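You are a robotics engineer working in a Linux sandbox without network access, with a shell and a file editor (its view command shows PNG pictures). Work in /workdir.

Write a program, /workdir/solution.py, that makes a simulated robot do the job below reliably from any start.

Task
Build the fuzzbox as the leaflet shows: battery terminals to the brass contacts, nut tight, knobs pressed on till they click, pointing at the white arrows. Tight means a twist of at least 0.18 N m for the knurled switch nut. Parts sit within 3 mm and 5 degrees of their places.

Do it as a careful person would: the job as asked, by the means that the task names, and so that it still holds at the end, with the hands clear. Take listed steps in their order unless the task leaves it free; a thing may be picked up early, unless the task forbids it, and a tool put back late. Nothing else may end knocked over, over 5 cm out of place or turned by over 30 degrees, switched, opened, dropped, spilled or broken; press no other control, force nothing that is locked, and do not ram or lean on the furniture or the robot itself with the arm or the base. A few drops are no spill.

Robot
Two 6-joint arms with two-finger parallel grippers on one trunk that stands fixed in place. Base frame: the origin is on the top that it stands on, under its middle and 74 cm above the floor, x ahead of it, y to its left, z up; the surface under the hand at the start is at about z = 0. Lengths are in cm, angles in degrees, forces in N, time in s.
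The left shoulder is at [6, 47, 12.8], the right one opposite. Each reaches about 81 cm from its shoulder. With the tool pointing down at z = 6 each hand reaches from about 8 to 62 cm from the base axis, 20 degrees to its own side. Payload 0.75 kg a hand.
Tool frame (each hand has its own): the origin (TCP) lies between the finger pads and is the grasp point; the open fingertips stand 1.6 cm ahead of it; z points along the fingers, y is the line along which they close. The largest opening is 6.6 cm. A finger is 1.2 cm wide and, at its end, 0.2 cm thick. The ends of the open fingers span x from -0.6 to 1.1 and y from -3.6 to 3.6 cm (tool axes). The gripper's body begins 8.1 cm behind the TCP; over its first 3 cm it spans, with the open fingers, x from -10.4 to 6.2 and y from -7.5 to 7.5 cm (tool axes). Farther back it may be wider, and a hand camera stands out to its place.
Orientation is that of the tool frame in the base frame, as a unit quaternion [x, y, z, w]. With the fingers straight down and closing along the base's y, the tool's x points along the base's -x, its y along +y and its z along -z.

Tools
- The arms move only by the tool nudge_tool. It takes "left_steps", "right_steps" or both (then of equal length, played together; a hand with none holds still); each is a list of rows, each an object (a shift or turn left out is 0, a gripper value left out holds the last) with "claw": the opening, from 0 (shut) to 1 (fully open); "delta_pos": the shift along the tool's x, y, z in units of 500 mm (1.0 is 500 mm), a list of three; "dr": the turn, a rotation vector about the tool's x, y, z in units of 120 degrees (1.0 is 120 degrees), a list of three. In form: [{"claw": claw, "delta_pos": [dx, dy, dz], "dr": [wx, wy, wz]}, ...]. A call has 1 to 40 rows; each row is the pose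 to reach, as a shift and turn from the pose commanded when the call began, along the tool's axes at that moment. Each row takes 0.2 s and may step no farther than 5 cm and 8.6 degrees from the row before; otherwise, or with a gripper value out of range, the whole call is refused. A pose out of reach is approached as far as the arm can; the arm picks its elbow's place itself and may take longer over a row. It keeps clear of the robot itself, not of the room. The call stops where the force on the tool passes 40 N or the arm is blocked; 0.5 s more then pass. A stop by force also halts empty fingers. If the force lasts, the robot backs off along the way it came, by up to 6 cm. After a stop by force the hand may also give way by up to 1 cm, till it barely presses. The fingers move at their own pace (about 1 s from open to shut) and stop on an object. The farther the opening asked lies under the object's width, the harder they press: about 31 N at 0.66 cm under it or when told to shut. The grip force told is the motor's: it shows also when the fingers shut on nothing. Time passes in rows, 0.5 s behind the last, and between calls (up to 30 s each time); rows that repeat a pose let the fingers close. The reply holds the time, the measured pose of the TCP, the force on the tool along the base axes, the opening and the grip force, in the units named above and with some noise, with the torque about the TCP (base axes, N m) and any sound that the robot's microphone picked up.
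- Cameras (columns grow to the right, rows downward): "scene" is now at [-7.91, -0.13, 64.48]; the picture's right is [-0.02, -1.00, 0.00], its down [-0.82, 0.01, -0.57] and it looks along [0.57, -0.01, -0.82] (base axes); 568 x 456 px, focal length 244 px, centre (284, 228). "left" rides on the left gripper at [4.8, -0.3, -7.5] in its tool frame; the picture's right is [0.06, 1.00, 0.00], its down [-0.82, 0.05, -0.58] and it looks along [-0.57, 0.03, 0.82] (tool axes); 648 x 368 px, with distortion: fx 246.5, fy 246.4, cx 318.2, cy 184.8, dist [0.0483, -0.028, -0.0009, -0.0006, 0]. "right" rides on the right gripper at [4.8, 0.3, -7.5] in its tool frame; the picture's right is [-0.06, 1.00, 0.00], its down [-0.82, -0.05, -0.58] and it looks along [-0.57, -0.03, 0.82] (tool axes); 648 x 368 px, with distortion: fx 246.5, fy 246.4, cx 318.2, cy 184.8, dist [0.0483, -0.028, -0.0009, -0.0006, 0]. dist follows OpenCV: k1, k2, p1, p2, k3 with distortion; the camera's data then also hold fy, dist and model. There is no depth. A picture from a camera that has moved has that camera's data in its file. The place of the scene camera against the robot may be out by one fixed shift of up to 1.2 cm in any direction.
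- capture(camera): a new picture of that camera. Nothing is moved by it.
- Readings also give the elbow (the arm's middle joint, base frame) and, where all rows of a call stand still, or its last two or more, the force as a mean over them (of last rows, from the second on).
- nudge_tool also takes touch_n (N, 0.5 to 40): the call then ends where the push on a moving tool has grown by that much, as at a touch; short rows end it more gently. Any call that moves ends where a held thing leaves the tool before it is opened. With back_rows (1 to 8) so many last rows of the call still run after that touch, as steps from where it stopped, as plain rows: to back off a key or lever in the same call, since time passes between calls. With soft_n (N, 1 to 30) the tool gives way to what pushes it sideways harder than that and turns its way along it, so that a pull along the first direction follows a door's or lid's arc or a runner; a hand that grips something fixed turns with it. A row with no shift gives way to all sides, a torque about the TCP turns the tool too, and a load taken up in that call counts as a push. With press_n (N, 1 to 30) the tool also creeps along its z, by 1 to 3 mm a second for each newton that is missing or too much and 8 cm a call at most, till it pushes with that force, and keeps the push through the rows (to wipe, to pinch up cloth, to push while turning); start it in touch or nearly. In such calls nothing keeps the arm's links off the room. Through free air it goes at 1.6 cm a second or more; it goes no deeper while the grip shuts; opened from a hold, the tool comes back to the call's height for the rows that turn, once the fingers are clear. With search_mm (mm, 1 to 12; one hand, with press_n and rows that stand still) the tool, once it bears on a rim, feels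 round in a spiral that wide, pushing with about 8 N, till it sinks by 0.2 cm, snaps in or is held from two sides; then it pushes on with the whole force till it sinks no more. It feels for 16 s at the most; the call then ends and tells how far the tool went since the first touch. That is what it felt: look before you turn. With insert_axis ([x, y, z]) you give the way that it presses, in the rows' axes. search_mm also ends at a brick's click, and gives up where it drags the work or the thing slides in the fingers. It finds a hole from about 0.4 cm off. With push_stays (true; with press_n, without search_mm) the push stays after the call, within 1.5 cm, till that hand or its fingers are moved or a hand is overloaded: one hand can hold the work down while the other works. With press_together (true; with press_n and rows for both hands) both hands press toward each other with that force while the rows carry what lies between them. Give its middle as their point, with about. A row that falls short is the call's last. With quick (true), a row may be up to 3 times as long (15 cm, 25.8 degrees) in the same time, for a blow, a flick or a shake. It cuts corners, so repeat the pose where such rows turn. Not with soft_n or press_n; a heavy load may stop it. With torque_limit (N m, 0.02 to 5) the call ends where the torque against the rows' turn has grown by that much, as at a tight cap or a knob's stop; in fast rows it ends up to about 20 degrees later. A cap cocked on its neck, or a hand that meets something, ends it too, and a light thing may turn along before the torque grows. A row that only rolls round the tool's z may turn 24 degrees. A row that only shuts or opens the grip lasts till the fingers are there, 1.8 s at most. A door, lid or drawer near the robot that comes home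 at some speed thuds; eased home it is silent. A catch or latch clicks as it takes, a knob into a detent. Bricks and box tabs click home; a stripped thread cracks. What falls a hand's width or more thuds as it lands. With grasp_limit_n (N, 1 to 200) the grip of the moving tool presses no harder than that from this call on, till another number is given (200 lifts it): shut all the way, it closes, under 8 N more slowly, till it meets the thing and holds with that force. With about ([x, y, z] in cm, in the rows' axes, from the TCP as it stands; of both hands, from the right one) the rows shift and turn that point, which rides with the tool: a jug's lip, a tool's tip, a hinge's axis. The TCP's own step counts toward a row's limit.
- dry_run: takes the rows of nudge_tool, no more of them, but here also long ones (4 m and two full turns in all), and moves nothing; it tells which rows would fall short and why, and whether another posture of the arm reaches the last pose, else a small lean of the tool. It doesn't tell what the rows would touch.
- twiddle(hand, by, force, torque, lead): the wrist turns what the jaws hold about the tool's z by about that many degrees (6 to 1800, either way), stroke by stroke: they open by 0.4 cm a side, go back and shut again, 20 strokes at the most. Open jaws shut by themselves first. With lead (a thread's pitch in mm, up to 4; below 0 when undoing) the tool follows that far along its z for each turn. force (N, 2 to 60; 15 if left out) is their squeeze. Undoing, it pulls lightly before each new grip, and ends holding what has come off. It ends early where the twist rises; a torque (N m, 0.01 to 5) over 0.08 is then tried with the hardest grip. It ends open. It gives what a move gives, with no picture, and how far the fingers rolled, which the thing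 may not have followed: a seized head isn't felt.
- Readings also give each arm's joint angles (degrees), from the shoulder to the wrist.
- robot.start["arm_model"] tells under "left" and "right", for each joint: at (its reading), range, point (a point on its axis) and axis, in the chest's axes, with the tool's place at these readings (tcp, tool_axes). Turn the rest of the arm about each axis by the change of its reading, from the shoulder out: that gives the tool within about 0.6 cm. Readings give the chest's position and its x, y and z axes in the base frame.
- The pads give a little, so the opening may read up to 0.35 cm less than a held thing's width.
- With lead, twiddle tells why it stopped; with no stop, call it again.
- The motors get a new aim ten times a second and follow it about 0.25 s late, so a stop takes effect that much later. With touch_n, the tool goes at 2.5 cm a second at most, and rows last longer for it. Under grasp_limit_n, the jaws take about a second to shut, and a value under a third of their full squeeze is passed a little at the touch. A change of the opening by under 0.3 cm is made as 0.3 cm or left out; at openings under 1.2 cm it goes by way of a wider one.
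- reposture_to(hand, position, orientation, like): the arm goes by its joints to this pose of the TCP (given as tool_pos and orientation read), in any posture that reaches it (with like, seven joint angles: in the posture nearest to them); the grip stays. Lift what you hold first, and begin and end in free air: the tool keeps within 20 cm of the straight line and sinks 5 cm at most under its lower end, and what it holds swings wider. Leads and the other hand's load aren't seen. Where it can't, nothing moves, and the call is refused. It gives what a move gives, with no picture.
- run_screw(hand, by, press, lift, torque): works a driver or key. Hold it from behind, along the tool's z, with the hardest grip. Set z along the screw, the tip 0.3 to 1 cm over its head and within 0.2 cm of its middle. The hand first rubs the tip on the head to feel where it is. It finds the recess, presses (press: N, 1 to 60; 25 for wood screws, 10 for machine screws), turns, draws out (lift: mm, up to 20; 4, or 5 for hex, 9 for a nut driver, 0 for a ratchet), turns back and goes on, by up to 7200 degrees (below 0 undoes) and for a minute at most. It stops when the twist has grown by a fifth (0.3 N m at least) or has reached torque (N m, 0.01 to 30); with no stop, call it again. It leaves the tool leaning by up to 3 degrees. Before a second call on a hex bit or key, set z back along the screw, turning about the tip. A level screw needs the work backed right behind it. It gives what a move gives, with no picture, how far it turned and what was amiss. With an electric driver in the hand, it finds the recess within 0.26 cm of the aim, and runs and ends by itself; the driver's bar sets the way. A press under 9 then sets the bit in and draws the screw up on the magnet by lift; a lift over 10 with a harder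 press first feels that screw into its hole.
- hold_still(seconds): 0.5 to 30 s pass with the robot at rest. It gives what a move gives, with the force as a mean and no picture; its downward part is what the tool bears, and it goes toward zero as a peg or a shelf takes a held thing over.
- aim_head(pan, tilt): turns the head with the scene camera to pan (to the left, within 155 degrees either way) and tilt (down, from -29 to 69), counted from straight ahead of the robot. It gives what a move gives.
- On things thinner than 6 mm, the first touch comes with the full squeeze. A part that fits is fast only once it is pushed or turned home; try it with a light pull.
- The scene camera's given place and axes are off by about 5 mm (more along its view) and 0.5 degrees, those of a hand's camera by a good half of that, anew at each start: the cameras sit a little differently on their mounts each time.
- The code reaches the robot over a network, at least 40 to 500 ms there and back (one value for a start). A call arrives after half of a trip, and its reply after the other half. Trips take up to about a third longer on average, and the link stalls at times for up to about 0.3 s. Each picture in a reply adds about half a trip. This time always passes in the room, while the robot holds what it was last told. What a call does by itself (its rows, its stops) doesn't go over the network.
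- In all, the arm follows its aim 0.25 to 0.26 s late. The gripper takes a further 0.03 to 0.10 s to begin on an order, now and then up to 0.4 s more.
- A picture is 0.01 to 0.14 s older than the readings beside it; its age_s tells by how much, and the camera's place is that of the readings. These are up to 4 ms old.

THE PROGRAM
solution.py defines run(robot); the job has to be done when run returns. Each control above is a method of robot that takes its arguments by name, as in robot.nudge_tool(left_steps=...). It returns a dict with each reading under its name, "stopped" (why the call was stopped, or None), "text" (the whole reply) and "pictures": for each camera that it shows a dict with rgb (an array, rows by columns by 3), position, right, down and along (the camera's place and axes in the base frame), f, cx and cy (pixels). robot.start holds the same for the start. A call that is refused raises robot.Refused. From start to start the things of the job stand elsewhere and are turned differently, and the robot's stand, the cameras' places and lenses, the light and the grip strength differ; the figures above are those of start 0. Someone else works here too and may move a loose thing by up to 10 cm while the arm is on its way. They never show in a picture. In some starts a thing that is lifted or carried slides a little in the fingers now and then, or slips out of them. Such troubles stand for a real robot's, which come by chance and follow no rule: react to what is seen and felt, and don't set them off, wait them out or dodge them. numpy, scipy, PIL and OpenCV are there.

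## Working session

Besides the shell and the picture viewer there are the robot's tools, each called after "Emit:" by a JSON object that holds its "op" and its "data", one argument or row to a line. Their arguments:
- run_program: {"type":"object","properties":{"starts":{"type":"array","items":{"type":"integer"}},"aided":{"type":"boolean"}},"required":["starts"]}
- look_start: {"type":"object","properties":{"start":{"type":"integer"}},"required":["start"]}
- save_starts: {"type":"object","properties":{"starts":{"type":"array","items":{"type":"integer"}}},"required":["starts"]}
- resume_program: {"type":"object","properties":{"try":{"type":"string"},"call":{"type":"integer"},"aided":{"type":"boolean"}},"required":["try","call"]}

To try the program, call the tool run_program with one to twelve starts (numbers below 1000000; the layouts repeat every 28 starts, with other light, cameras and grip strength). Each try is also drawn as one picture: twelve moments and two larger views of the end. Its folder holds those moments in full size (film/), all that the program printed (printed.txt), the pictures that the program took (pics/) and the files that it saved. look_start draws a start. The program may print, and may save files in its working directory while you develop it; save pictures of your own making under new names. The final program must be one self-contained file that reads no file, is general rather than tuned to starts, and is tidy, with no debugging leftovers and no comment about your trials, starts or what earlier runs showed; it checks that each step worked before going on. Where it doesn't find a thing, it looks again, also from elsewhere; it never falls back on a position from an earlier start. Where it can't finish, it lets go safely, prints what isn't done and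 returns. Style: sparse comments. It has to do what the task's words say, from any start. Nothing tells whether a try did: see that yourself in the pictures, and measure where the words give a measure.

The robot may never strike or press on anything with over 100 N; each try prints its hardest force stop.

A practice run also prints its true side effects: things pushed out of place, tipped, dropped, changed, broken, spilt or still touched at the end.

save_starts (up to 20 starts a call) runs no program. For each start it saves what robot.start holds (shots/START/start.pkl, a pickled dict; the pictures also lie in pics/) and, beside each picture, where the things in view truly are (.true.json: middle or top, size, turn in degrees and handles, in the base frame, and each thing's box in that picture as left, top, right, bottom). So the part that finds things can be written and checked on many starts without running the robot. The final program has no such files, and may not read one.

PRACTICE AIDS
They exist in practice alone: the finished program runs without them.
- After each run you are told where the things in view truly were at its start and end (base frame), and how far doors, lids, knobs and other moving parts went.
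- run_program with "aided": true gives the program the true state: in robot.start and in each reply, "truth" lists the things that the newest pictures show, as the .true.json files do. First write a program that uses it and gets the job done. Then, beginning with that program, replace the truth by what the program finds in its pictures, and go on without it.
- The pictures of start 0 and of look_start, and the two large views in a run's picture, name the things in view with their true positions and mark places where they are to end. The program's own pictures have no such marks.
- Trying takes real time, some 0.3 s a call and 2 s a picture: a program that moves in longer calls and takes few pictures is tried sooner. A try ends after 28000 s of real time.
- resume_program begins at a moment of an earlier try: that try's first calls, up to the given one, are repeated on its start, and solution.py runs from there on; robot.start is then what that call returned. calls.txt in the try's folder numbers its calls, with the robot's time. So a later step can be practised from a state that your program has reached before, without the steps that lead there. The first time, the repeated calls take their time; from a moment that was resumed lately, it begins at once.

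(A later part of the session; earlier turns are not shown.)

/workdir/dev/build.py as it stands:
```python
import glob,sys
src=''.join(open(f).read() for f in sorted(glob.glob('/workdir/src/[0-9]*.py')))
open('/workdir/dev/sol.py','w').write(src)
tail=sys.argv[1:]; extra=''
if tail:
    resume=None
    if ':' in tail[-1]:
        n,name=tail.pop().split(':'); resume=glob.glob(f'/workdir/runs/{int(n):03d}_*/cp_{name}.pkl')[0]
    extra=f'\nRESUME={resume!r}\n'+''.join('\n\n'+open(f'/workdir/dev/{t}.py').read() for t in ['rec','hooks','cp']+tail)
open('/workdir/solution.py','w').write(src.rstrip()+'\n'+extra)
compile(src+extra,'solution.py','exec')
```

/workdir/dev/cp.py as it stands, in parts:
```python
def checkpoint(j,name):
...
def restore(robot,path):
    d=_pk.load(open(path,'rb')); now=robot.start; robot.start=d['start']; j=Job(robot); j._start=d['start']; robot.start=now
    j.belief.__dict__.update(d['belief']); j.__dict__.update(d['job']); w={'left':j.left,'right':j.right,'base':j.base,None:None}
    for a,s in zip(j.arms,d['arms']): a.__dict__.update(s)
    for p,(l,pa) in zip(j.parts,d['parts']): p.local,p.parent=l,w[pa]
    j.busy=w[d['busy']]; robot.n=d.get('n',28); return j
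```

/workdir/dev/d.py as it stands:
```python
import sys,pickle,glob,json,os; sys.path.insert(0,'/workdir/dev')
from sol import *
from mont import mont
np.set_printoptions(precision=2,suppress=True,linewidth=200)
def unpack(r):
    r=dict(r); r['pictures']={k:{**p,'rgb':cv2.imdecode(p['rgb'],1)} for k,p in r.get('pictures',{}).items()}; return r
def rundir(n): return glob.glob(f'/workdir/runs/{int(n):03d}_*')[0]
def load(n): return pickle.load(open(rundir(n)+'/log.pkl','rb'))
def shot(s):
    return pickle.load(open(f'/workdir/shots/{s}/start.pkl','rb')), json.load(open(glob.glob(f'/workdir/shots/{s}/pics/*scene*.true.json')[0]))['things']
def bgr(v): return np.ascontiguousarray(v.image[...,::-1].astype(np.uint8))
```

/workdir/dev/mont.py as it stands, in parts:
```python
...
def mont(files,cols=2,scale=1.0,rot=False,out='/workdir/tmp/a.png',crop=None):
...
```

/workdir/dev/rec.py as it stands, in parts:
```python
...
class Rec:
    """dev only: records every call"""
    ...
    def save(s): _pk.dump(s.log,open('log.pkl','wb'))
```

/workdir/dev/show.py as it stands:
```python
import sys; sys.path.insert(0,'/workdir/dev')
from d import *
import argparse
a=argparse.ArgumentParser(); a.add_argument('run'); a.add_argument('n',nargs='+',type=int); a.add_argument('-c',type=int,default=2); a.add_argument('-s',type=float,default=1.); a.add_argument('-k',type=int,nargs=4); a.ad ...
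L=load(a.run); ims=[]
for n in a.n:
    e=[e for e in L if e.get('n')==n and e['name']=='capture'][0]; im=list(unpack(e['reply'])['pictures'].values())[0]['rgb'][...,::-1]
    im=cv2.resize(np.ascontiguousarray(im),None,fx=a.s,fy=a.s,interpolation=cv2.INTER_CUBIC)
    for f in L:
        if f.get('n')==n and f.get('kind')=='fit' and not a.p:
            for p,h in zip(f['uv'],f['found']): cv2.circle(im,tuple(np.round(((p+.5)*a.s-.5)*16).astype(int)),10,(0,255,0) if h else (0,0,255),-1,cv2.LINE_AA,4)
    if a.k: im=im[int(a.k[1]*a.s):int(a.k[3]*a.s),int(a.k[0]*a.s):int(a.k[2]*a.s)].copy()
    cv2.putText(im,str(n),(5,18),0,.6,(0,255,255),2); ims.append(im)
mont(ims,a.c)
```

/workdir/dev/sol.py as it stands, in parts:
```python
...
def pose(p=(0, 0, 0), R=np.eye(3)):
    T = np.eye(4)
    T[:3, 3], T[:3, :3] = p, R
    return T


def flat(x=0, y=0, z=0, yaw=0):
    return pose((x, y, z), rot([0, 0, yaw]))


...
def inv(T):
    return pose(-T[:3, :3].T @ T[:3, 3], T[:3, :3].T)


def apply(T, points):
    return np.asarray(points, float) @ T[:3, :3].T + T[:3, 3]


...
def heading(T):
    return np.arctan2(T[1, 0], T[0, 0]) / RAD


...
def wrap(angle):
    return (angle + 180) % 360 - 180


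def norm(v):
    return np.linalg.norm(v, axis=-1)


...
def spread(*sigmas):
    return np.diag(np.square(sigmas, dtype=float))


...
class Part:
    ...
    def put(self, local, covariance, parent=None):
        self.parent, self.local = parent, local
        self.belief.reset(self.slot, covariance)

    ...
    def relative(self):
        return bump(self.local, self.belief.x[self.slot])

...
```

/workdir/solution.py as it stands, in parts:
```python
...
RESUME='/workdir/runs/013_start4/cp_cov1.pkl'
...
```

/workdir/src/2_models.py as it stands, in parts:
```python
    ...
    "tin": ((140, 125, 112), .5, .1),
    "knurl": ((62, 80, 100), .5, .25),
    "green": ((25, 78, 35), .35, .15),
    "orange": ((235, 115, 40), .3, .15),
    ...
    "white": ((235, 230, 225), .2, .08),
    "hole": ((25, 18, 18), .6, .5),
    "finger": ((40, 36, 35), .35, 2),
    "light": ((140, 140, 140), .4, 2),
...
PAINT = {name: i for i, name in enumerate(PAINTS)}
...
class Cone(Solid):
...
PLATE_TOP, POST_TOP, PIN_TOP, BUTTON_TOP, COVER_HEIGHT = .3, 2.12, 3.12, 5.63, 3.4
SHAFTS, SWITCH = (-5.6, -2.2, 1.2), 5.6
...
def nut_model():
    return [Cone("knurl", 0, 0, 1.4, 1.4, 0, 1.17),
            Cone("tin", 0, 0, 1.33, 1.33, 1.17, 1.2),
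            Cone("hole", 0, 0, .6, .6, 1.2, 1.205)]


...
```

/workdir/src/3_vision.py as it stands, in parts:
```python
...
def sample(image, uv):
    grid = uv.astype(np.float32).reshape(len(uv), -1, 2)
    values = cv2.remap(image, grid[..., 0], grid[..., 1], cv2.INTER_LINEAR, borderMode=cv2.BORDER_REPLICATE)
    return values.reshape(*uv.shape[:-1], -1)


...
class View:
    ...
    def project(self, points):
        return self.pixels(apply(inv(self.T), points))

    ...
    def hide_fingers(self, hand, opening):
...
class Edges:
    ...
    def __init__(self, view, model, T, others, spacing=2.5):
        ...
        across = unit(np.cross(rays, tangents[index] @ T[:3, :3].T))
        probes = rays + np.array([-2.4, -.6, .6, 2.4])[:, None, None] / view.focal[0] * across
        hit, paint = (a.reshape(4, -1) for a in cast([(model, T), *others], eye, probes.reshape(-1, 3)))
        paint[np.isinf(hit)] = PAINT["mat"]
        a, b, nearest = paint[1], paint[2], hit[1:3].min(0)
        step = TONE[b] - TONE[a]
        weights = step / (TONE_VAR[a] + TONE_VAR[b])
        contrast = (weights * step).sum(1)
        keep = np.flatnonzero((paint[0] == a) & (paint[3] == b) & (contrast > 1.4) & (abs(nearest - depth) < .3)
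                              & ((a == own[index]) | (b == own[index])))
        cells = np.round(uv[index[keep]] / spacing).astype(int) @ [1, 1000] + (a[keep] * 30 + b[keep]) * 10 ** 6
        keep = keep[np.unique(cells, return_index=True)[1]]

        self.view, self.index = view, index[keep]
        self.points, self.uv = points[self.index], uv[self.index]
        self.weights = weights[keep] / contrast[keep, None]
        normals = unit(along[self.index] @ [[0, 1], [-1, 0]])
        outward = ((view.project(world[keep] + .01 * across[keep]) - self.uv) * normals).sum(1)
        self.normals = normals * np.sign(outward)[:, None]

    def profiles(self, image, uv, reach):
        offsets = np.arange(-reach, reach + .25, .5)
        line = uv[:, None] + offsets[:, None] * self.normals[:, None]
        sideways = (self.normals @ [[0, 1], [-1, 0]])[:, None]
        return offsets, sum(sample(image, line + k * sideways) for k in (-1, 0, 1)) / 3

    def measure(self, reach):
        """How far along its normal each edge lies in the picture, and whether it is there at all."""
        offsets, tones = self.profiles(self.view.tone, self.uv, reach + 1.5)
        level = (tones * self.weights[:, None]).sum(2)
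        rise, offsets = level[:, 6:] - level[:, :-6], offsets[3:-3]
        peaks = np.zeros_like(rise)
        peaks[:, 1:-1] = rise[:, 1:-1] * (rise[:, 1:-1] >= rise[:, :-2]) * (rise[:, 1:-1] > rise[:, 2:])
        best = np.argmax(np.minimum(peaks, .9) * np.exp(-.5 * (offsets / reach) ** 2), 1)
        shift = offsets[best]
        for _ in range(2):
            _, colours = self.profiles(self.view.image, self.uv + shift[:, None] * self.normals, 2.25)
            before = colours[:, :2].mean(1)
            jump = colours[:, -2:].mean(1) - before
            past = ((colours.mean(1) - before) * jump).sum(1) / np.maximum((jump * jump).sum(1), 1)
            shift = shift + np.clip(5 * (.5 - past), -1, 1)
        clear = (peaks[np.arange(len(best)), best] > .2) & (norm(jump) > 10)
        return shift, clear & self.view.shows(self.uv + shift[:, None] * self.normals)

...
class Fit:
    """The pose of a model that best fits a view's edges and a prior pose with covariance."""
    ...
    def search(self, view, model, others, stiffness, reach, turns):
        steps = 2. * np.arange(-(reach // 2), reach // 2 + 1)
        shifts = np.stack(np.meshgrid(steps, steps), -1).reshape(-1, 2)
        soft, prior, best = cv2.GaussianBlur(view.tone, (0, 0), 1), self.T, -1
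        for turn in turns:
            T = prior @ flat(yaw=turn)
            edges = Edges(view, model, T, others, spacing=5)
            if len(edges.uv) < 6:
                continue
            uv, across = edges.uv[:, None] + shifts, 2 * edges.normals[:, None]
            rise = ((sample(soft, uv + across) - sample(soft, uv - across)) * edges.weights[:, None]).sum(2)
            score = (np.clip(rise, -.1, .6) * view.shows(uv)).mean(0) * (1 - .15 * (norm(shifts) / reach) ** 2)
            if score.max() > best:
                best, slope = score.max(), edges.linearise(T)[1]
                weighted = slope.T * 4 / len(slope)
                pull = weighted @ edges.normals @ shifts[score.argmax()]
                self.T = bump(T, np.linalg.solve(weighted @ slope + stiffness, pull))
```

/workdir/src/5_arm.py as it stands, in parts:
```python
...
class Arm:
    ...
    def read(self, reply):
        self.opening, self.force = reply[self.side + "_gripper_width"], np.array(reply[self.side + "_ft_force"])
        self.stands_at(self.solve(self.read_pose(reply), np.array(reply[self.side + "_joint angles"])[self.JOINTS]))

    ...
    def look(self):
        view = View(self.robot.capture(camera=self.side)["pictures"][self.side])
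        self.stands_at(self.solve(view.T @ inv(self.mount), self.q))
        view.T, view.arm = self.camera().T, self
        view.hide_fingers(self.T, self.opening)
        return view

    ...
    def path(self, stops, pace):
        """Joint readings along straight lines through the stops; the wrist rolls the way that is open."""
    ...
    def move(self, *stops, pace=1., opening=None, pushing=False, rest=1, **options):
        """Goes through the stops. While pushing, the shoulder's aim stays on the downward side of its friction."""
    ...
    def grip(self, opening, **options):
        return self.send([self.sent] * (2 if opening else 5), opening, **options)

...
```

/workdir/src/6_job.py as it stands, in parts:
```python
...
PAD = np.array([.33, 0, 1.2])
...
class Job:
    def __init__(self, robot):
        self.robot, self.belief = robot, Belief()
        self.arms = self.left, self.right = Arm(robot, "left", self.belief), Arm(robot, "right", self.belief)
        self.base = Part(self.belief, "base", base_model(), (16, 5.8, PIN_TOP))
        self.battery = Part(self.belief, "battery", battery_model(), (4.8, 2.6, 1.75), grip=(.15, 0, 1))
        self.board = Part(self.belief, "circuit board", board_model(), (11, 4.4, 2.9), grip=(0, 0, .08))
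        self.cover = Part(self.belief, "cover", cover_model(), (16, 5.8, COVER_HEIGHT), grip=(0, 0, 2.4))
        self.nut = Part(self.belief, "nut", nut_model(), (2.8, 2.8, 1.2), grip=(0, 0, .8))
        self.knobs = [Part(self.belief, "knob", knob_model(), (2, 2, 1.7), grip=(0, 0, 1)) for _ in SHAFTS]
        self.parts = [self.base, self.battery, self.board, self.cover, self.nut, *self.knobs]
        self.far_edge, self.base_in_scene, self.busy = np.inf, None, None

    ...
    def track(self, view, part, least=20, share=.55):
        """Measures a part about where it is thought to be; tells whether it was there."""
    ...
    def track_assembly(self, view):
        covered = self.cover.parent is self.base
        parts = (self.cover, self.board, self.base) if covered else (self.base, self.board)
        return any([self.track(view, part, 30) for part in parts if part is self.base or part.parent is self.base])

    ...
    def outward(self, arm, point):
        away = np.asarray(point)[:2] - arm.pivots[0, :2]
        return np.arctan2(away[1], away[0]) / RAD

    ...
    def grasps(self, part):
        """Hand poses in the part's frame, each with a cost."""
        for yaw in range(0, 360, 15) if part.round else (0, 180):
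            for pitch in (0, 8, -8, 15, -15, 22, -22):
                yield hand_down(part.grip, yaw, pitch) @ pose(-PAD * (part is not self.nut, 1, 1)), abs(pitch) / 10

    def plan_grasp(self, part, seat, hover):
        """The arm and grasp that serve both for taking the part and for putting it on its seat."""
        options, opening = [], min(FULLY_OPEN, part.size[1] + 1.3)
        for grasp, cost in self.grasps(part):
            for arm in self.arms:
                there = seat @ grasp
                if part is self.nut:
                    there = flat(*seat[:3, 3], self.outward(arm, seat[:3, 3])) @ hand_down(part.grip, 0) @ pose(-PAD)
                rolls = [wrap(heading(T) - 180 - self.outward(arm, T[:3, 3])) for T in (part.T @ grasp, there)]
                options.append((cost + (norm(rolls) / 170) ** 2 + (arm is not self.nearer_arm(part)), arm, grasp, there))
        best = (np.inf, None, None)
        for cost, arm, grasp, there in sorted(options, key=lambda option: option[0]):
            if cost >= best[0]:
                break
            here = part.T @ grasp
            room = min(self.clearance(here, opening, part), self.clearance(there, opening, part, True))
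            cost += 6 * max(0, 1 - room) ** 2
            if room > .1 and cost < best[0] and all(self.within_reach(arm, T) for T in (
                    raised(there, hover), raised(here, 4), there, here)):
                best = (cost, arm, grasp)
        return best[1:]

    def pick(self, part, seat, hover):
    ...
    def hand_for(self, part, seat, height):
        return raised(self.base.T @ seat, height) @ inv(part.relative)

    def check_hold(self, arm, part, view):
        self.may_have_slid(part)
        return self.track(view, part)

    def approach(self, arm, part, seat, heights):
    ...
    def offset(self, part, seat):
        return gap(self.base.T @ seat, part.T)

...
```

```bash
cd /workdir && grep -v '^right_\|^chest\|^head\|elbow' runs/014_start4/printed.txt | head -90; cat runs/014_start4/calls.txt | tail -30 | cut -c1-200
```

```text
[96] t=159.0 left to [38.41  9.38  9.3 ] yaw -25 err [ 0.01 -0.05  0.23] [-0.12  0.14 -0.08] f [ 1.5 -1.7  2.4] w 6.6 
  [97] left nut ok  n=40/41 share=0.98 surprise=0.8 step=[ 0.01  0.03  0.12 -0.12  0.07 -0.  ]
[98] t=161.6 left to [37.42  9.81  5.32] yaw -53 err [ 0.07 -0.02  0.08] [ 0.11 -0.03 -0.1 ] f [ 1.3 -1.4  2.7] w 4.09 
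  [99] left nut ok  n=45/46 share=0.98 surprise=0.3 step=[-0.02 -0.02  0.03 -0.05 -0.04 -0.  ]
[100] t=163.2 left to [37.43  9.8   4.22] yaw -53 err [0.01 0.03 0.21] [-0.08 -0.05 -0.17] f [ 0.2 -0.7  1.7] w 4.09 
[101] t=164.4 left to [37.43  9.8   3.12] yaw -53 err [-0.02  0.11  0.19] [-0.28 -0.23  0.27] f [ 0.2 -0.8  1.8] w 4.09 
  [102] left nut ok  n=50/51 share=0.98 surprise=1.5 step=[ 0.07  0.04  0.07  0.09 -0.22  0.09]
gripped 2.52
[104] t=168.0 left to [37.39  9.96  5.04] yaw -53 err [0.06 0.07 0.15] [0.04 0.13 0.15] f [ 1.7 -2.2 -3.2] w 2.52 
  [105] left nut BAD n=11/45 share=0.24 surprise=2.1 step=[-0.17 -0.14  0.08  0.55 -0.64 -0.57]
[106] t=171.4 left to [26.35 -1.76 10.75] yaw -67 err [ 0.21  0.06 -0.27] [ 0.09  0.12 -0.09] f [-3.   9.7 -2. ] w 2.52 
  [107] left nut BAD n=13/60 share=0.22 surprise=2.4 step=[ 0.14  0.21  0.04 -3.26  3.38 -1.04]
  [107] left cover ok  n=102/105 share=0.97 surprise=0.7 step=[-0.03  0.05 -0.04 -0.06  0.1  -0.03]
  [107] left circuit board BAD n=0/0 share=0.00 surprise=0.0 step=[-0.03 -0.05 -0.03 -0.    0.05 -0.01]
  [107] left base BAD n=0/0 share=0.00 surprise=0.0 step=[0. 0. 0. 0. 0. 0.]
[108] t=173.2 left to [26.36 -1.77  9.65] yaw -67 err [ 0.06  0.05 -0.1 ] [ 0.03 -0.13 -0.04] f [ 0.8 -2.1  1.8] w 2.52 
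  [109] left nut BAD n=6/59 share=0.10 surprise=1.6 step=[-0.14 -0.01 -0.01 -3.07  2.63 -2.42]
  [109] left cover ok  n=98/100 share=0.98 surprise=0.8 step=[ 0.02 -0.   -0.   -0.27 -0.03 -0.  ]
  [109] left circuit board BAD n=6/12 share=0.50 surprise=1.0 step=[-0.02 -0.05 -0.03  0.    0.03 -0.01]
  [109] left base BAD n=0/0 share=0.00 surprise=0.0 step=[0. 0. 0. 0. 0. 0.]
CHECKPOINT nut0 call 109
[110] t=175.1 left to [26.36 -1.77  9.25] yaw -67 err [ 0.05  0.1  -0.09] [ 0.06 -0.15 -0.02] f [ 0.8 -1.   2.4] w 2.52 
   offset [ 0.12 -0.01  2.01 -0.11 -0.12 -0.02]
[111] t=176.5 left to [26.36 -1.77  8.85] yaw -67 err [0.05 0.09 0.07] [ 0.13 -0.06  0.33] f [-0.5  1.3  6.3] w 2.52 
   offset [ 0.11 -0.01  1.77 -0.   -0.14  0.33]
[112] t=177.9 left to [26.36 -1.77  8.45] yaw -67 err [ 0.09 -0.05  0.37] [-0.25 -0.22 -0.02] f [ 1.7 -2.4 11. ] w 2.5 
   offset [-0.02 -0.11  1.67 -0.3   0.15 -0.02]
[113] t=179.2 left to [26.36 -1.77  8.15] yaw -67 err [ 0.13 -0.13  0.57] [-0.41 -0.26 -0.08] f [ 2.  -2.7 12.3] w 2.5 
   offset [-0.08 -0.19  1.57 -0.39  0.28 -0.08]
[114] t=180.6 left to [26.36 -1.77  7.95] yaw -67 err [ 0.12 -0.18  0.69] [-0.63 -0.39 -0.07] f [ 2.  -2.7 11.8] w 2.5 
   offset [-0.13 -0.2   1.49 -0.6   0.43 -0.07]
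[115] t=182.0 left to [26.36 -1.77  7.75] yaw -67 err [ 0.15 -0.23  0.81] [-0.78 -0.43 -0.07] f [ 1.7 -3.  12.3] w 2.5 
   offset [-0.17 -0.25  1.41 -0.69  0.56 -0.07]
  [116] left nut ok  n=47/70 share=0.67 surprise=5.0 step=[ -0.26  -0.3   -0.22  12.35 -10.77 -11.81]
  [116] left cover ok  n=95/96 share=0.99 surprise=1.1 step=[-0.01  0.02  0.02 -0.29 -0.    0.02]
  [116] left circuit board BAD n=5/11 share=0.45 surprise=2.6 step=[ 0.1  -0.09 -0.03 -0.03 -0.12 -0.03]
  [116] left base BAD n=0/0 share=0.00 surprise=0.0 step=[0. 0. 0. 0. 0. 0.]
   seen offset [ -0.53  -0.54   1.17  11.64 -10.48 -11.89]
CHECKPOINT nut1 call 116
clock: 231.4
left_tool_pos: [26.95, -2.58, 8.46]
left_orientation: [0.905, -0.424, 0.02, 0.011]
left_ft_force: [1.2, -4.2, 1.1]
left_mean force: [1.68, -5.32, 1.64]
left_wrist_torque: [0.03, 0.05, 0.0]
left_gripper_width: 4.0
left_gripper_force: 0.0
left_joint angles: [67.3, 38.2, 0.0, 60.0, -0.7, 79.2, -162.8]
fingers rolled: 172.0
strokes: 6
stopped: it turns too hard, or the strokes slip, at about 0.06 N m
  [118] left cover ok  n=52/52 share=1.00 surprise=1.2 step=[-0.12  0.02 -0.03 -0.02  0.29  0.1 ]
  [118] left circuit board BAD n=0/0 share=0.00 surprise=0.0 step=[0. 0. 0. 0. 0. 0.]
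  [118] left base BAD n=0/0 share=0.00 surprise=0.0 step=[0. 0. 0. 0. 0. 0.]
  [118] left nut ok  n=44/75 share=0.59 surprise=4.4 step=[-0.43 -0.18 -1.12  1.56 -3.55 -2.37]
   seen offset [   0.18    0.7     0.14  -21.    -25.29 -176.44] [  -0.29    0.11    3.62   89.23 -155.23   -0.26]
clock: 235.4
left_tool_pos: [27.09, -2.43, 8.53]
left_orientation: [0.906, -0.423, 0.02, 0.009]
left_ft_force: [-0.1, 0.9, 0.5]
left_mean force: [0.07, 0.25, 0.22]
left_wrist_torque: [0.04, 0.01, -0.01]
left_gripper_width: 0.0
left_gripper_force: 0.0
left_joint angles: [67.2, 38.1, 0.0, 60.0, -0.8, 79.4, -162.8]
fingers rolled: 0.0
strokes: 0
stopped: the jaws are shut, and hold nothing
  [120] left cover BAD n=12/12 share=1.00 surprise=0.7 step=[-0.03  0.01 -0.02 -0.    0.07  0.04]
  [120] left circuit board BAD n=0/0 share=0.00 surprise=0.0 step=[0. 0. 0. 0. 0. 0.]
  [120] left base BAD n=0/0 share=0.00 surprise=0.0 step=[0. 0. 0. 0. 0. 0.]
  [120] left nut BAD n=0/0 share=0.00 surprise=0.0 step=[0. 0. 0. 0. 0. 0.]
   seen offset [   0.41    0.66    0.19  -20.57  -25.17 -176.42] [  -0.08    0.06    3.66   89.52 -155.36   -0.17]
clock: 238.1
left_tool_pos: [27.08, -2.44, 8.53]
left_orientation: [0.906, -0.423, 0.02, 0.009]
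left_ft_force: [0.1, 0.1, 0.6]
left_mean force: [-0.07, 0.42, 0.03]
left_wrist_torque: [0.02, 0.03, 0.0]
left_gripper_width: 0.0
left_gripper_force: 0.1
left_joint angles: [67.2, 38.1, 0.0, 60.0, -0.8, 79.4, -162.8]
fingers rolled: 0.0
strokes: 0
stopped: the jaws are shut, and hold nothing
  [122] left cover BAD n=10/10 share=1.00 surprise=0.9 step=[-0.06  0.01 -0.03 -0.01  0.14  0.04]
  [122] left circuit board BAD n=0/0 share=0.00 surprise=0.0 step=[0. 0. 0. 0. 0. 0.]
  [122] left base BAD n=0/0 share=0.00 surprise=0.0 step=[0. 0. 0. 0. 0. 0.]
  [122] left nut BAD n=0/0 share=0.00 surprise=0.0 step=[0. 0. 0. 0. 0. 0.]
   seen offset [   0.42    0.66    0.18  -20.54  -25.16 -176.43] [  -0.07    0.06    3.66   89.53 -155.38   -0.17]
93 153.6 s nudge_tool
94 155.0 s nudge_tool
95 155.3 s capture
96 159.0 s nudge_tool
97 159.3 s capture
98 161.6 s nudge_tool
99 161.8 s capture
100 163.2 s nudge_tool
101 164.4 s nudge_tool
102 164.6 s capture
103 166.8 s nudge_tool
104 168.0 s nudge_tool
105 168.2 s capture
106 171.4 s nudge_tool
107 171.8 s capture
108 173.2 s nudge_tool
109 173.5 s capture
110 175.1 s nudge_tool
111 176.5 s nudge_tool
112 177.9 s nudge_tool
113 179.2 s nudge_tool
114 180.6 s nudge_tool
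115 182.0 s nudge_tool
116 182.3 s capture
117 231.4 s twiddle
118 231.7 s capture
119 235.4 s twiddle
120 235.7 s capture
121 238.1 s twiddle
122 238.4 s capture
```

View /workdir/runs/014_start4/film.png

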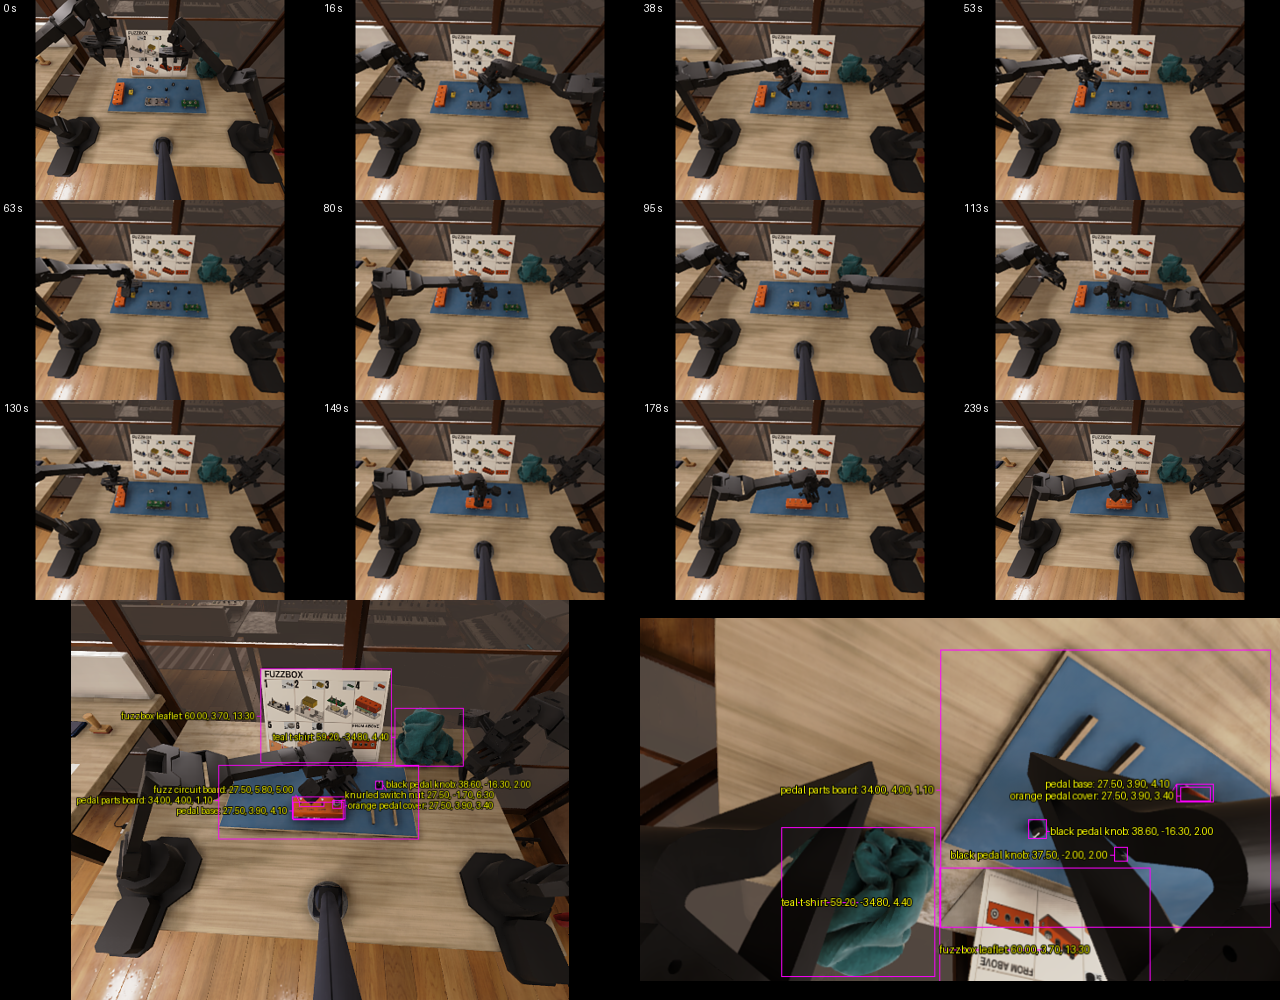

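```bash
cd /workdir && python3 dev/show.py 14 102 105 109 116 118 120 -s 2.6 -k 230 100 420 260 -c 3
```

```text
(no output)
```

View /workdir/tmp/a.png

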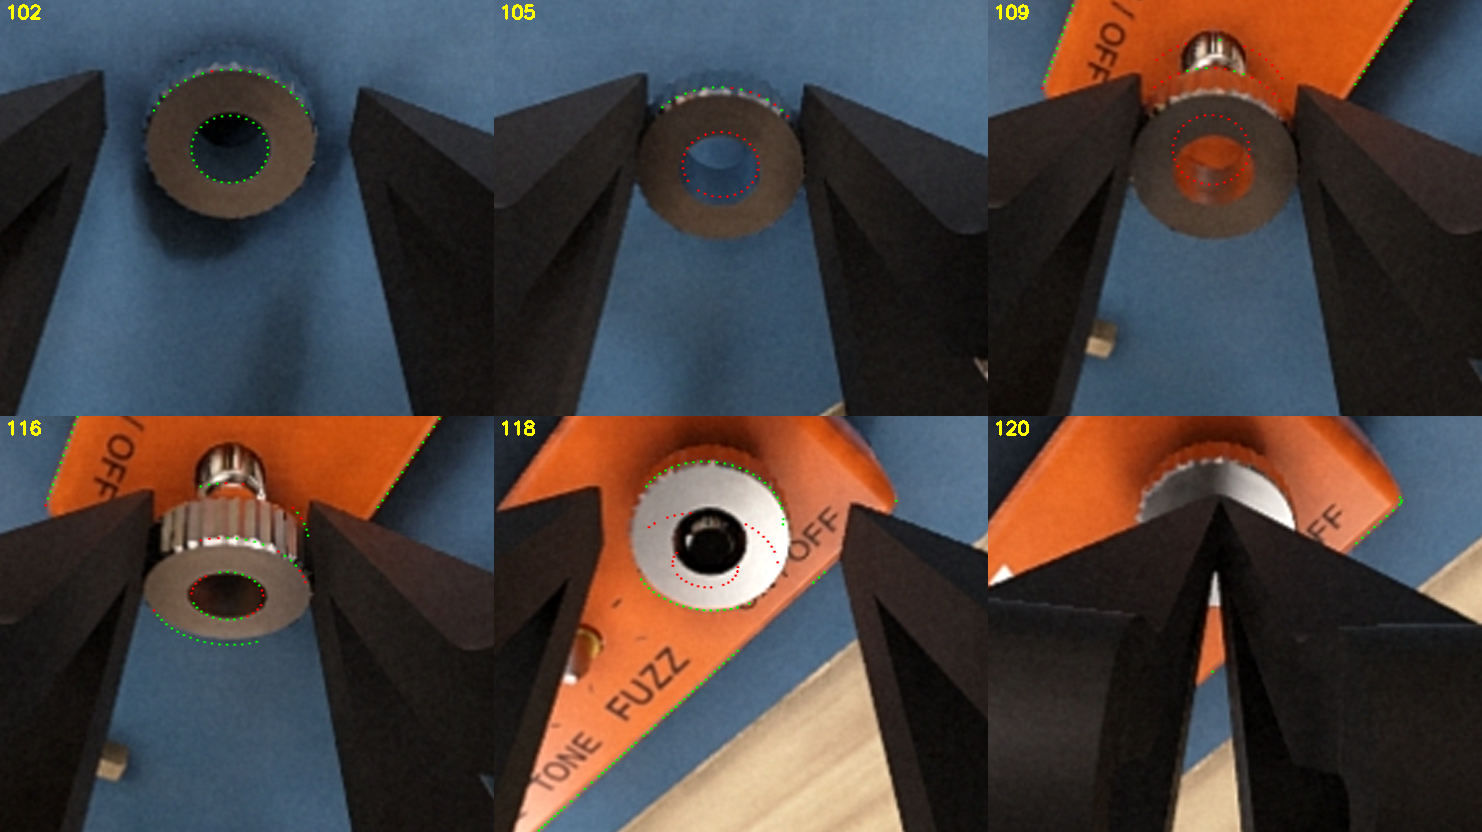

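```bash
cd /workdir && python3 - <<'E'
p='src/2_models.py'; s=open(p).read()
s=s.replace('''    "knurl": ((62, 80, 100), .5, .25),\n''','''    "mirror": ((128, 128, 128), 9, 9),\n''')
s=s.replace('''    "hole": ((25, 18, 18), .6, .5),\n''','')
s=s.replace('''    return [Cone("knurl", 0, 0, 1.4, 1.4, 0, 1.17),
            Cone("tin", 0, 0, 1.33, 1.33, 1.17, 1.2),
            Cone("hole", 0, 0, .6, .6, 1.2, 1.205)]''','''    return [Cone("any", 0, 0, 1.35, 1.35, 0, 1.19, edges=False),
            Cone("mirror", 0, 0, 1.36, 1.36, 1.19, 1.2),
            Cone("any", 0, 0, .6, .6, 1.2, 1.205)]''')
open(p,'w').write(s)
p='src/3_vision.py'; s=open(p).read()
s=s.replace('''        keep = np.flatnonzero((paint[0] == a) & (paint[3] == b) & (contrast > 1.4) & (abs(nearest - depth) < .3)
                              & ((a == own[index]) | (b == own[index])))''','''        shiny = (a == PAINT["mirror"]) != (b == PAINT["mirror"])
        keep = np.flatnonzero((paint[0] == a) & (paint[3] == b) & ((contrast > 1.4) | shiny) & (abs(nearest - depth) < .3)
                              & ((a == own[index]) | (b == own[index])))''')
s=s.replace('''        self.weights = weights[keep] / contrast[keep, None]
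''','''        self.weights, self.shiny = weights[keep] / np.maximum(contrast[keep, None], 1), shiny[keep]
''')
s=s.replace('''    def profiles(self, image, uv, reach):''','''    def rise(self, steps):
        """How much of the expected colour step there is; at a mirror's rim any step counts."""
        return np.where(self.shiny[:, None], 1.2 * norm(steps), (steps * self.weights[:, None]).sum(2))

    def profiles(self, image, uv, reach):''')
s=s.replace('''        level = (tones * self.weights[:, None]).sum(2)
        rise, offsets = level[:, 6:] - level[:, :-6], offsets[3:-3]''','''        rise, offsets = self.rise(tones[:, 6:] - tones[:, :-6]), offsets[3:-3]''')
s=s.replace('''            rise = ((sample(soft, uv + across) - sample(soft, uv - across)) * edges.weights[:, None]).sum(2)''','''            rise = edges.rise(sample(soft, uv + across) - sample(soft, uv - across))''')
open(p,'w').write(s)
E
python3 dev/build.py x3 13:cov1
cat > dev/refit.py <<'E'
"""refit a part in logged captures: refit.py RUN part n..."""
from d import *
def getview(L,n):
    e=[e for e in L if e.get('n')==n and e['name']=='capture'][0]; v=View(list(unpack(e['reply'])['pictures'].values())[0])
    notes=[f for f in L if f.get('n')==n and f.get('kind')=='fit']; f=notes[-1]
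    v.T=f['cam']; v.hide_fingers(f['hand'],f['opening']); return v,notes
MODELS={'nut':nut_model,'knob':knob_model,'cover':cover_model,'base':base_model,'battery':battery_model,'circuit board':board_model}
def draw(v,fits,s=2.6,k=(230,100,420,260),label=''):
    im=cv2.resize(bgr(v),None,fx=s,fy=s,interpolation=cv2.INTER_CUBIC)
    for fit in fits:
        if hasattr(fit,'edges'):
            for p,h in zip(v.project(apply(fit.T,fit.edges.points)),fit.found): cv2.circle(im,tuple(np.round(((p+.5)*s-.5)*16).astype(int)),14,(0,255,0) if h else (0,0,255),-1,cv2.LINE_AA,4)
    im=im[int(k[1]*s):int(k[3]*s),int(k[0]*s):int(k[2]*s)].copy(); cv2.putText(im,str(label),(5,18),0,.6,(0,255,255),2); return im
E
cat > tmp/n1.py <<'E'
import sys; sys.path.insert(0,'/workdir/dev')
from refit import *
L=load(14); ims=[]
for n in (97,99,102,105,107,109,116,118):
    v,notes=getview(L,n); f=[f for f in notes if f['part']=='nut'][-1]
    others=[(MODELS[g['part']](),v.T@g['rel']) for g in notes if g['part']!='nut']
    T=v.T@f['prior']
    if n==118: T=v.T@[g for g in notes if g['part']=='cover'][0]['rel']@flat(5.6,0,3.4+.6)
    fit=Fit(v,nut_model(),T,spread(.3,.3,.3,10,10,1) if n>102 else spread(.3,.3,.1,1,1,1),others,[0])
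    H=inv(f['hand'])@fit.T
    print(n,fit.count,fit.expected,'in hand: top',apply(H,(0,0,1.2)),'axis',H[:3,2],'sig',np.sqrt(np.diag(np.linalg.inv(fit.info+1e-3*np.eye(6)))))
    ims.append(draw(v,[fit],2.2,(240,100,410,250),n))
mont(ims,4)
E
python3 tmp/n1.py
```

```text
97 75 75 in hand: top [1.01 0.04 7.37] axis [-0.01 -0.   -1.  ] sig [ 0.05  0.06  0.1   2.19  2.45 31.62]
99 78 84 in hand: top [-0.06  0.02  3.32] axis [-0.01 -0.   -1.  ] sig [ 0.04  0.04  0.06  1.15  1.15 31.62]
102 78 87 in hand: top [-0.12  0.03  1.16] axis [-0.02  0.01 -1.  ] sig [ 0.03  0.03  0.04  0.79  0.82 31.62]
105 57 67 in hand: top [-0.25 -0.03  0.66] axis [-0.08  0.01 -1.  ] sig [ 0.05  0.06  0.08  0.85  0.87 31.62]
107 55 68 in hand: top [-0.23 -0.09  0.71] axis [ 0.01 -0.01 -1.  ] sig [ 0.05  0.05  0.08  1.    0.95 31.62]
109 56 67 in hand: top [-0.15 -0.04  0.61] axis [-0.03  0.   -1.  ] sig [ 0.05  0.05  0.08  0.94  0.94 31.62]
116 40 61 in hand: top [ 0.45 -0.18  0.02] axis [-0.16 -0.1  -0.98] sig [ 0.08  0.07  0.1   1.06  0.91 31.62]
118 68 68 in hand: top [-0.12 -0.22  2.  ] axis [ 0.03 -0.03 -1.  ] sig [ 0.03  0.03  0.05  0.99  0.97 31.62]
```

View /workdir/tmp/a.png

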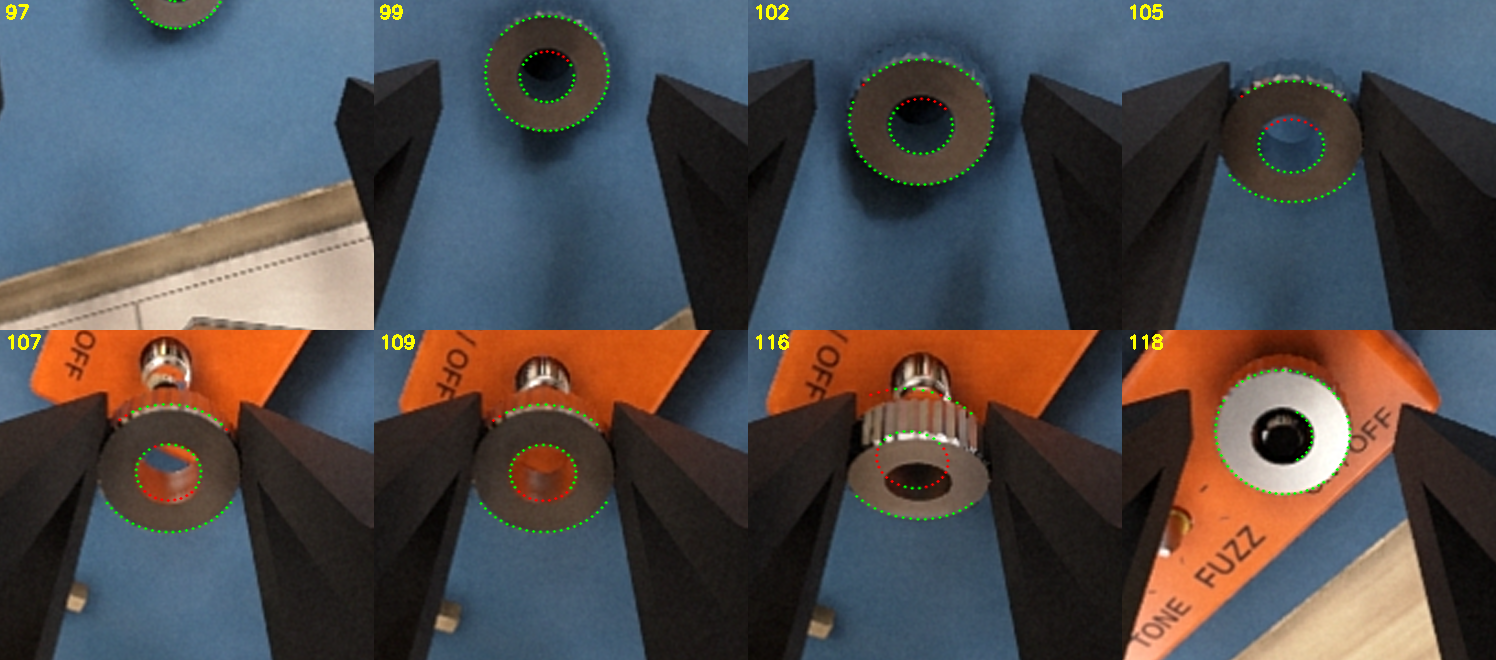

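```bash
cd /workdir && cat > tmp/n2.py <<'E'
import sys; sys.path.insert(0,'/workdir/dev')
from refit import *
L=load(14); ims=[]
for n in (99,102,105,109,118):
    v,notes=getview(L,n); f=[f for f in notes if f['part']=='nut'][-1]
    T=v.T@f['prior']
    if n==118: T=v.T@[g for g in notes if g['part']=='cover'][0]['rel']@flat(5.6,0,3.4+.6)
    T=pose(T[:3,3],T[:3,:3])@flat(yaw=heading(f['hand'])-heading(T))
    g=np.linspace(-2,2,360); X,Y=np.meshgrid(g,g)
    P=np.dstack([Y,-X,X*0+1.2])
    im=np.clip(sample(v.image,v.project(apply(T,P)))*1.5,0,255).astype(np.uint8)[...,::-1].copy()
    for r in (.6,1.4): cv2.circle(im,(180,180),int(r*90),(0,255,0),1)
    print(n,T[:3,3],apply(inv(f['hand'])@T,(0,0,1.2)))
    ims.append(im)
mont(ims,5)
E
python3 tmp/n2.py
```

```text
99 [37.42  9.81  1.12] [ 0.08 -0.    3.07]
102 [37.43  9.8   1.12] [-0.05 -0.01  1.  ]
105 [37.42  9.96  3.09] [0.01 0.   0.94]
109 [26.38 -1.74  7.32] [ 0.02 -0.    0.94]
118 [26.33 -1.75  5.52] [-0.09 -0.33  1.91]
```

View /workdir/tmp/a.png

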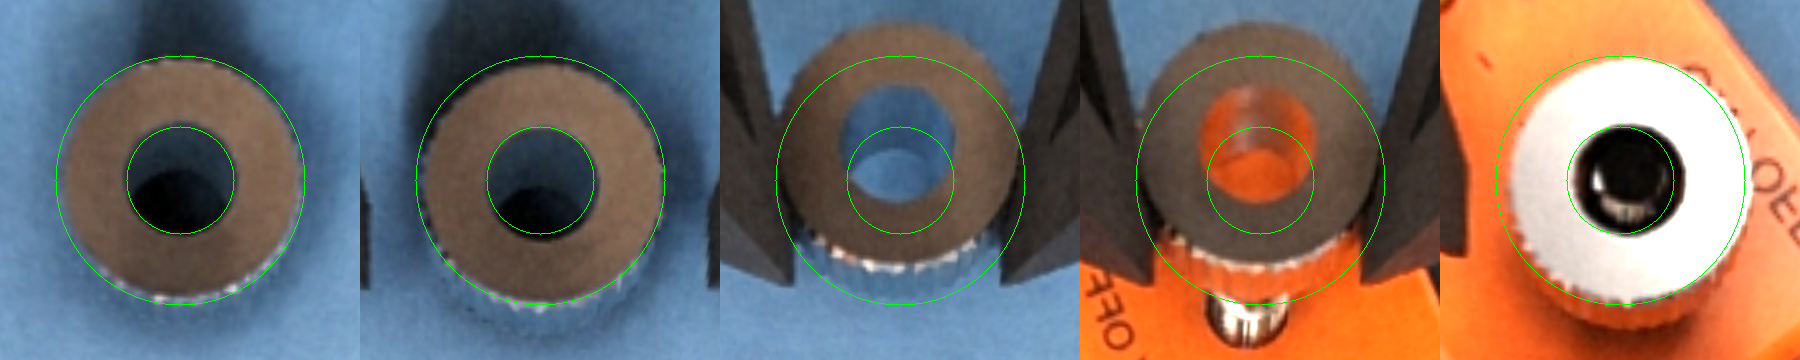

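```bash
cd /workdir && python3 - <<'E'
p='src/2_models.py'; s=open(p).read()
s=s.replace('''Cone("any", 0, 0, 1.35, 1.35, 0, 1.19, edges=False)''','''Cone("any", 0, 0, 1.32, 1.32, 0, 1.19, edges=False)''').replace('"mirror", 0, 0, 1.36, 1.36','"mirror", 0, 0, 1.33, 1.33').replace('Cone("any", 0, 0, .6, .6, 1.2, 1.205)','Cone("any", 0, 0, .645, .645, 1.2, 1.205)')
open(p,'w').write(s)
p='src/6_job.py'; s=open(p).read()
s=s.replace("pose(-PAD * (part is not self.nut, 1, 1))","pose(-PAD)").replace("(2.8, 2.8, 1.2), grip=(0, 0, .8)","(2.8, 2.8, 1.2), grip=(0, 0, .7)")
open(p,'w').write(s)
E
cat > dev/x3.py <<'E'
def short(r): return ' | '.join(l for l in r['text'].split('\n') if not l.startswith(('right_','chest','head','left_elbow')))
def run(robot):
    robot=Rec(robot)
    try:
        j=restore(robot,RESUME)
        part=j.nut; seat=flat(SWITCH,0,PLATE_TOP+COVER_HEIGHT)
        arm=j.pick(part,j.base.T@seat,3.5)
        print('held',part.relative[:3,3],part.relative[:3,2])
        yaw=j.outward(arm,apply(j.base.T,seat[:3,3]))
        seat=seat@flat(yaw=wrap(yaw-(heading(j.hand_for(part,seat,0))-180)))
        j.approach(arm,part,seat,(3.6,2.5))
        checkpoint(j,'nut0')
        for h in (2.1,1.7,1.3,1.0,.8,.6,.4):
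            arm.move(j.hand_for(part,seat,h),pushing=True,rest=2); print('   offset',j.offset(part,seat))
            if arm.force[2]>7: break
        v=arm.look(); j.check_hold(arm,part,v); j.track_assembly(v); print('   seen offset',j.offset(part,seat))
        checkpoint(j,'nut1')
        local=inv(j.base.T)@part.T; arm.grip(4.2); part.put(local,spread(.1,.1,.3,2,2,2),j.base)
        v=arm.look(); j.track_assembly(v); j.track(v,part); print('   seen offset',j.offset(part,seat))
        checkpoint(j,'nut2')
    except Exception:
        import traceback; print(traceback.format_exc())
    finally: robot.save()
E
python3 dev/build.py x3 13:cov1
```

```text
(no output)
```

Emit:
{"op": "resume_program", "data": {
  "try": "013_start4",
  "call": 95
}}

```text
start 4: the program ran to its end; ended at 183 s after 22 calls; force stops 0; side effects: none; picture: runs/015_start4/film.png
truly, at the start (base frame, cm): yellow pedal battery middle [35.0, 22.1, 2.0], turned -177.0 degrees; fuzz circuit board middle [26.5, -17.0, 3.6], turned -90.0 degrees; orange pedal cover middle [32.7, 29.5, 2.8], turned 4.0 degrees; knurled switch nut middle [38.5, 10.0, 1.7], turned -90.0 degrees; black pedal knob middle [37.5, -2.0, 2.0], turned -65.0 degrees; black pedal knob middle [41.9, -6.8, 2.0], turned 86.0 degrees; black pedal knob middle [38.6, -16.3, 2.0], turned -95.0 degrees; pedal base middle [27.5, 4.0, 4.1], turned -90.0 degrees; pedal parts board middle [34.0, 4.0, 1.1], turned -90.0 degrees; fuzzbox leaflet middle [60.0, 3.7, 13.3], turned -89.0 degrees; teal t-shirt middle [59.2, -34.8, 4.4], its own corners (two of the hem, then the upper outer ends) [[49.8, -35.6, 0.3], [60.2, -32.9, 0.2], [51.1, -47.6, 1.2], [52.3, -28.8, 0.1]], the middle of its top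 edge [70.2, -38.0, 0.5], 12% lying open
truly, at the end (base frame, cm): fuzz circuit board middle [27.4, 5.9, 5.0], turned -90.0 degrees; orange pedal cover middle [27.5, 4.1, 3.4], turned -90.0 degrees; knurled switch nut middle [27.5, -1.6, 6.3], turned -89.0 degrees; black pedal knob middle [37.5, -2.0, 2.0], turned -65.0 degrees; black pedal knob middle [41.9, -6.8, 2.0], turned 86.0 degrees; black pedal knob middle [38.6, -16.3, 2.0], turned -95.0 degrees; pedal base middle [27.5, 4.0, 4.1], turned -90.0 degrees; pedal parts board middle [34.0, 4.0, 1.1], turned -90.0 degrees; fuzzbox leaflet middle [60.0, 3.7, 13.3], turned -89.0 degrees; teal t-shirt middle [59.2, -34.8, 4.4], its own corners (two of the hem, then the upper outer ends) [[49.8, -35.6, 0.3], [60.2, -32.9, 0.2], [51.1, -47.6, 1.2], [52.3, -28.8, 0.1]], the middle of its top edge [70.2, -38.0, 0.5], 12% lying open
re=0.99 surprise=0.8 step=[ 0.01  0.06  0.01 -0.13 -0.   -0.06]
  [107] left circuit board BAD n=0/0 share=0.00 surprise=0.0 step=[0. 0. 0. 0. 0. 0.]
  [107] left base BAD n=0/0 share=0.00 surprise=0.0 step=[0. 0. 0. 0. 0. 0.]
[108] t=173.6 left to [26.4  -2.    9.48] yaw -67 err [ 0.1   0.03 -0.15] [ 0.13  0.01 -0.01] f [  4.7 -11.    1. ] w 2.52 
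  [109] left nut ok  n=63/64 share=0.98 surprise=0.6 step=[ 0.04  0.03  0.06  0.68 -0.84 -0.08]
  [109] left cover ok  n=99/99 share=1.00 surprise=0.9 step=[-0.01 -0.01  0.01 -0.34  0.02  0.01]
  [109] left circuit board BAD n=6/8 share=0.75 surprise=1.2 step=[ 0.02 -0.05 -0.02 -0.   -0.02 -0.01]
  [109] left base BAD n=0/0 share=0.00 surprise=0.0 step=[0. 0. 0. 0. 0. 0.]
CHECKPOINT nut0 call 109
[110] t=175.5 left to [26.4  -2.01  9.03] yaw -67 err [ 0.05  0.08 -0.97] [ 0.91  0.09 -0.2 ] f [ 1.9 -5.3  2.3] w 2.52 
   offset [ 0.12 -0.04  1.13  0.2  -0.89 -0.21]
[111] t=176.9 left to [26.4  -2.01  8.63] yaw -67 err [ 0.02  0.1  -0.82] [ 0.75  0.05 -0.04] f [ 2.9 -6.   1.8] w 2.52 
   offset [ 0.12 -0.01  0.89  0.14 -0.74 -0.04]
[112] t=178.3 left to [26.4  -2.01  8.23] yaw -67 err [-0.01  0.08 -0.7 ] [ 0.75  0.04 -0.03] f [ 2.1 -4.2  4.6] w 2.5 
   offset [ 0.1   0.03  0.61  0.14 -0.74 -0.03]
[113] t=179.6 left to [26.4  -2.01  7.93] yaw -67 err [ 0.02  0.08 -0.42] [ 0.59  0.01 -0.19] f [ 1.9 -2.   4.4] w 2.5 
   offset [ 0.1  -0.01  0.59  0.09 -0.59 -0.19]
[114] t=181.0 left to [26.4  -2.01  7.73] yaw -67 err [ 0.04  0.08 -0.24] [0.6  0.01 0.22] f [ 1.7 -1.5  8. ] w 2.5 
   offset [ 0.1  -0.02  0.57  0.08 -0.59  0.22]
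  [115] left nut ok  n=50/53 share=0.94 surprise=0.9 step=[-0.09 -0.06 -0.06 -0.75  1.13 -0.06]
  [115] left cover ok  n=97/99 share=0.98 surprise=1.7 step=[-0.07  0.02  0.03 -0.38  0.13 -0.01]
  [115] left circuit board BAD n=9/15 share=0.60 surprise=4.2 step=[ 0.23 -0.01  0.04  0.02 -0.36 -0.03]
  [115] left base BAD n=0/0 share=0.00 surprise=0.0 step=[0. 0. 0. 0. 0. 0.]
   seen offset [-0.1  -0.08  0.5  -0.72  0.39  0.04]
CHECKPOINT nut1 call 115
  [117] left cover ok  n=109/111 share=0.98 surprise=0.2 step=[ 0.01 -0.    0.01 -0.04 -0.03 -0.01]
  [117] left circuit board BAD n=8/19 share=0.42 surprise=1.7 step=[ 0.07 -0.05 -0.03  0.03 -0.07 -0.02]
  [117] left base BAD n=0/0 share=0.00 surprise=0.0 step=[0. 0. 0. 0. 0. 0.]
  [117] left nut ok  n=72/86 share=0.84 surprise=1.6 step=[ 0.12  0.08  0.22 -1.22 -0.15 -0.01]
   seen offset [-0.   -0.01  0.72 -1.93  0.26  0.04]
CHECKPOINT nut2 call 117
```

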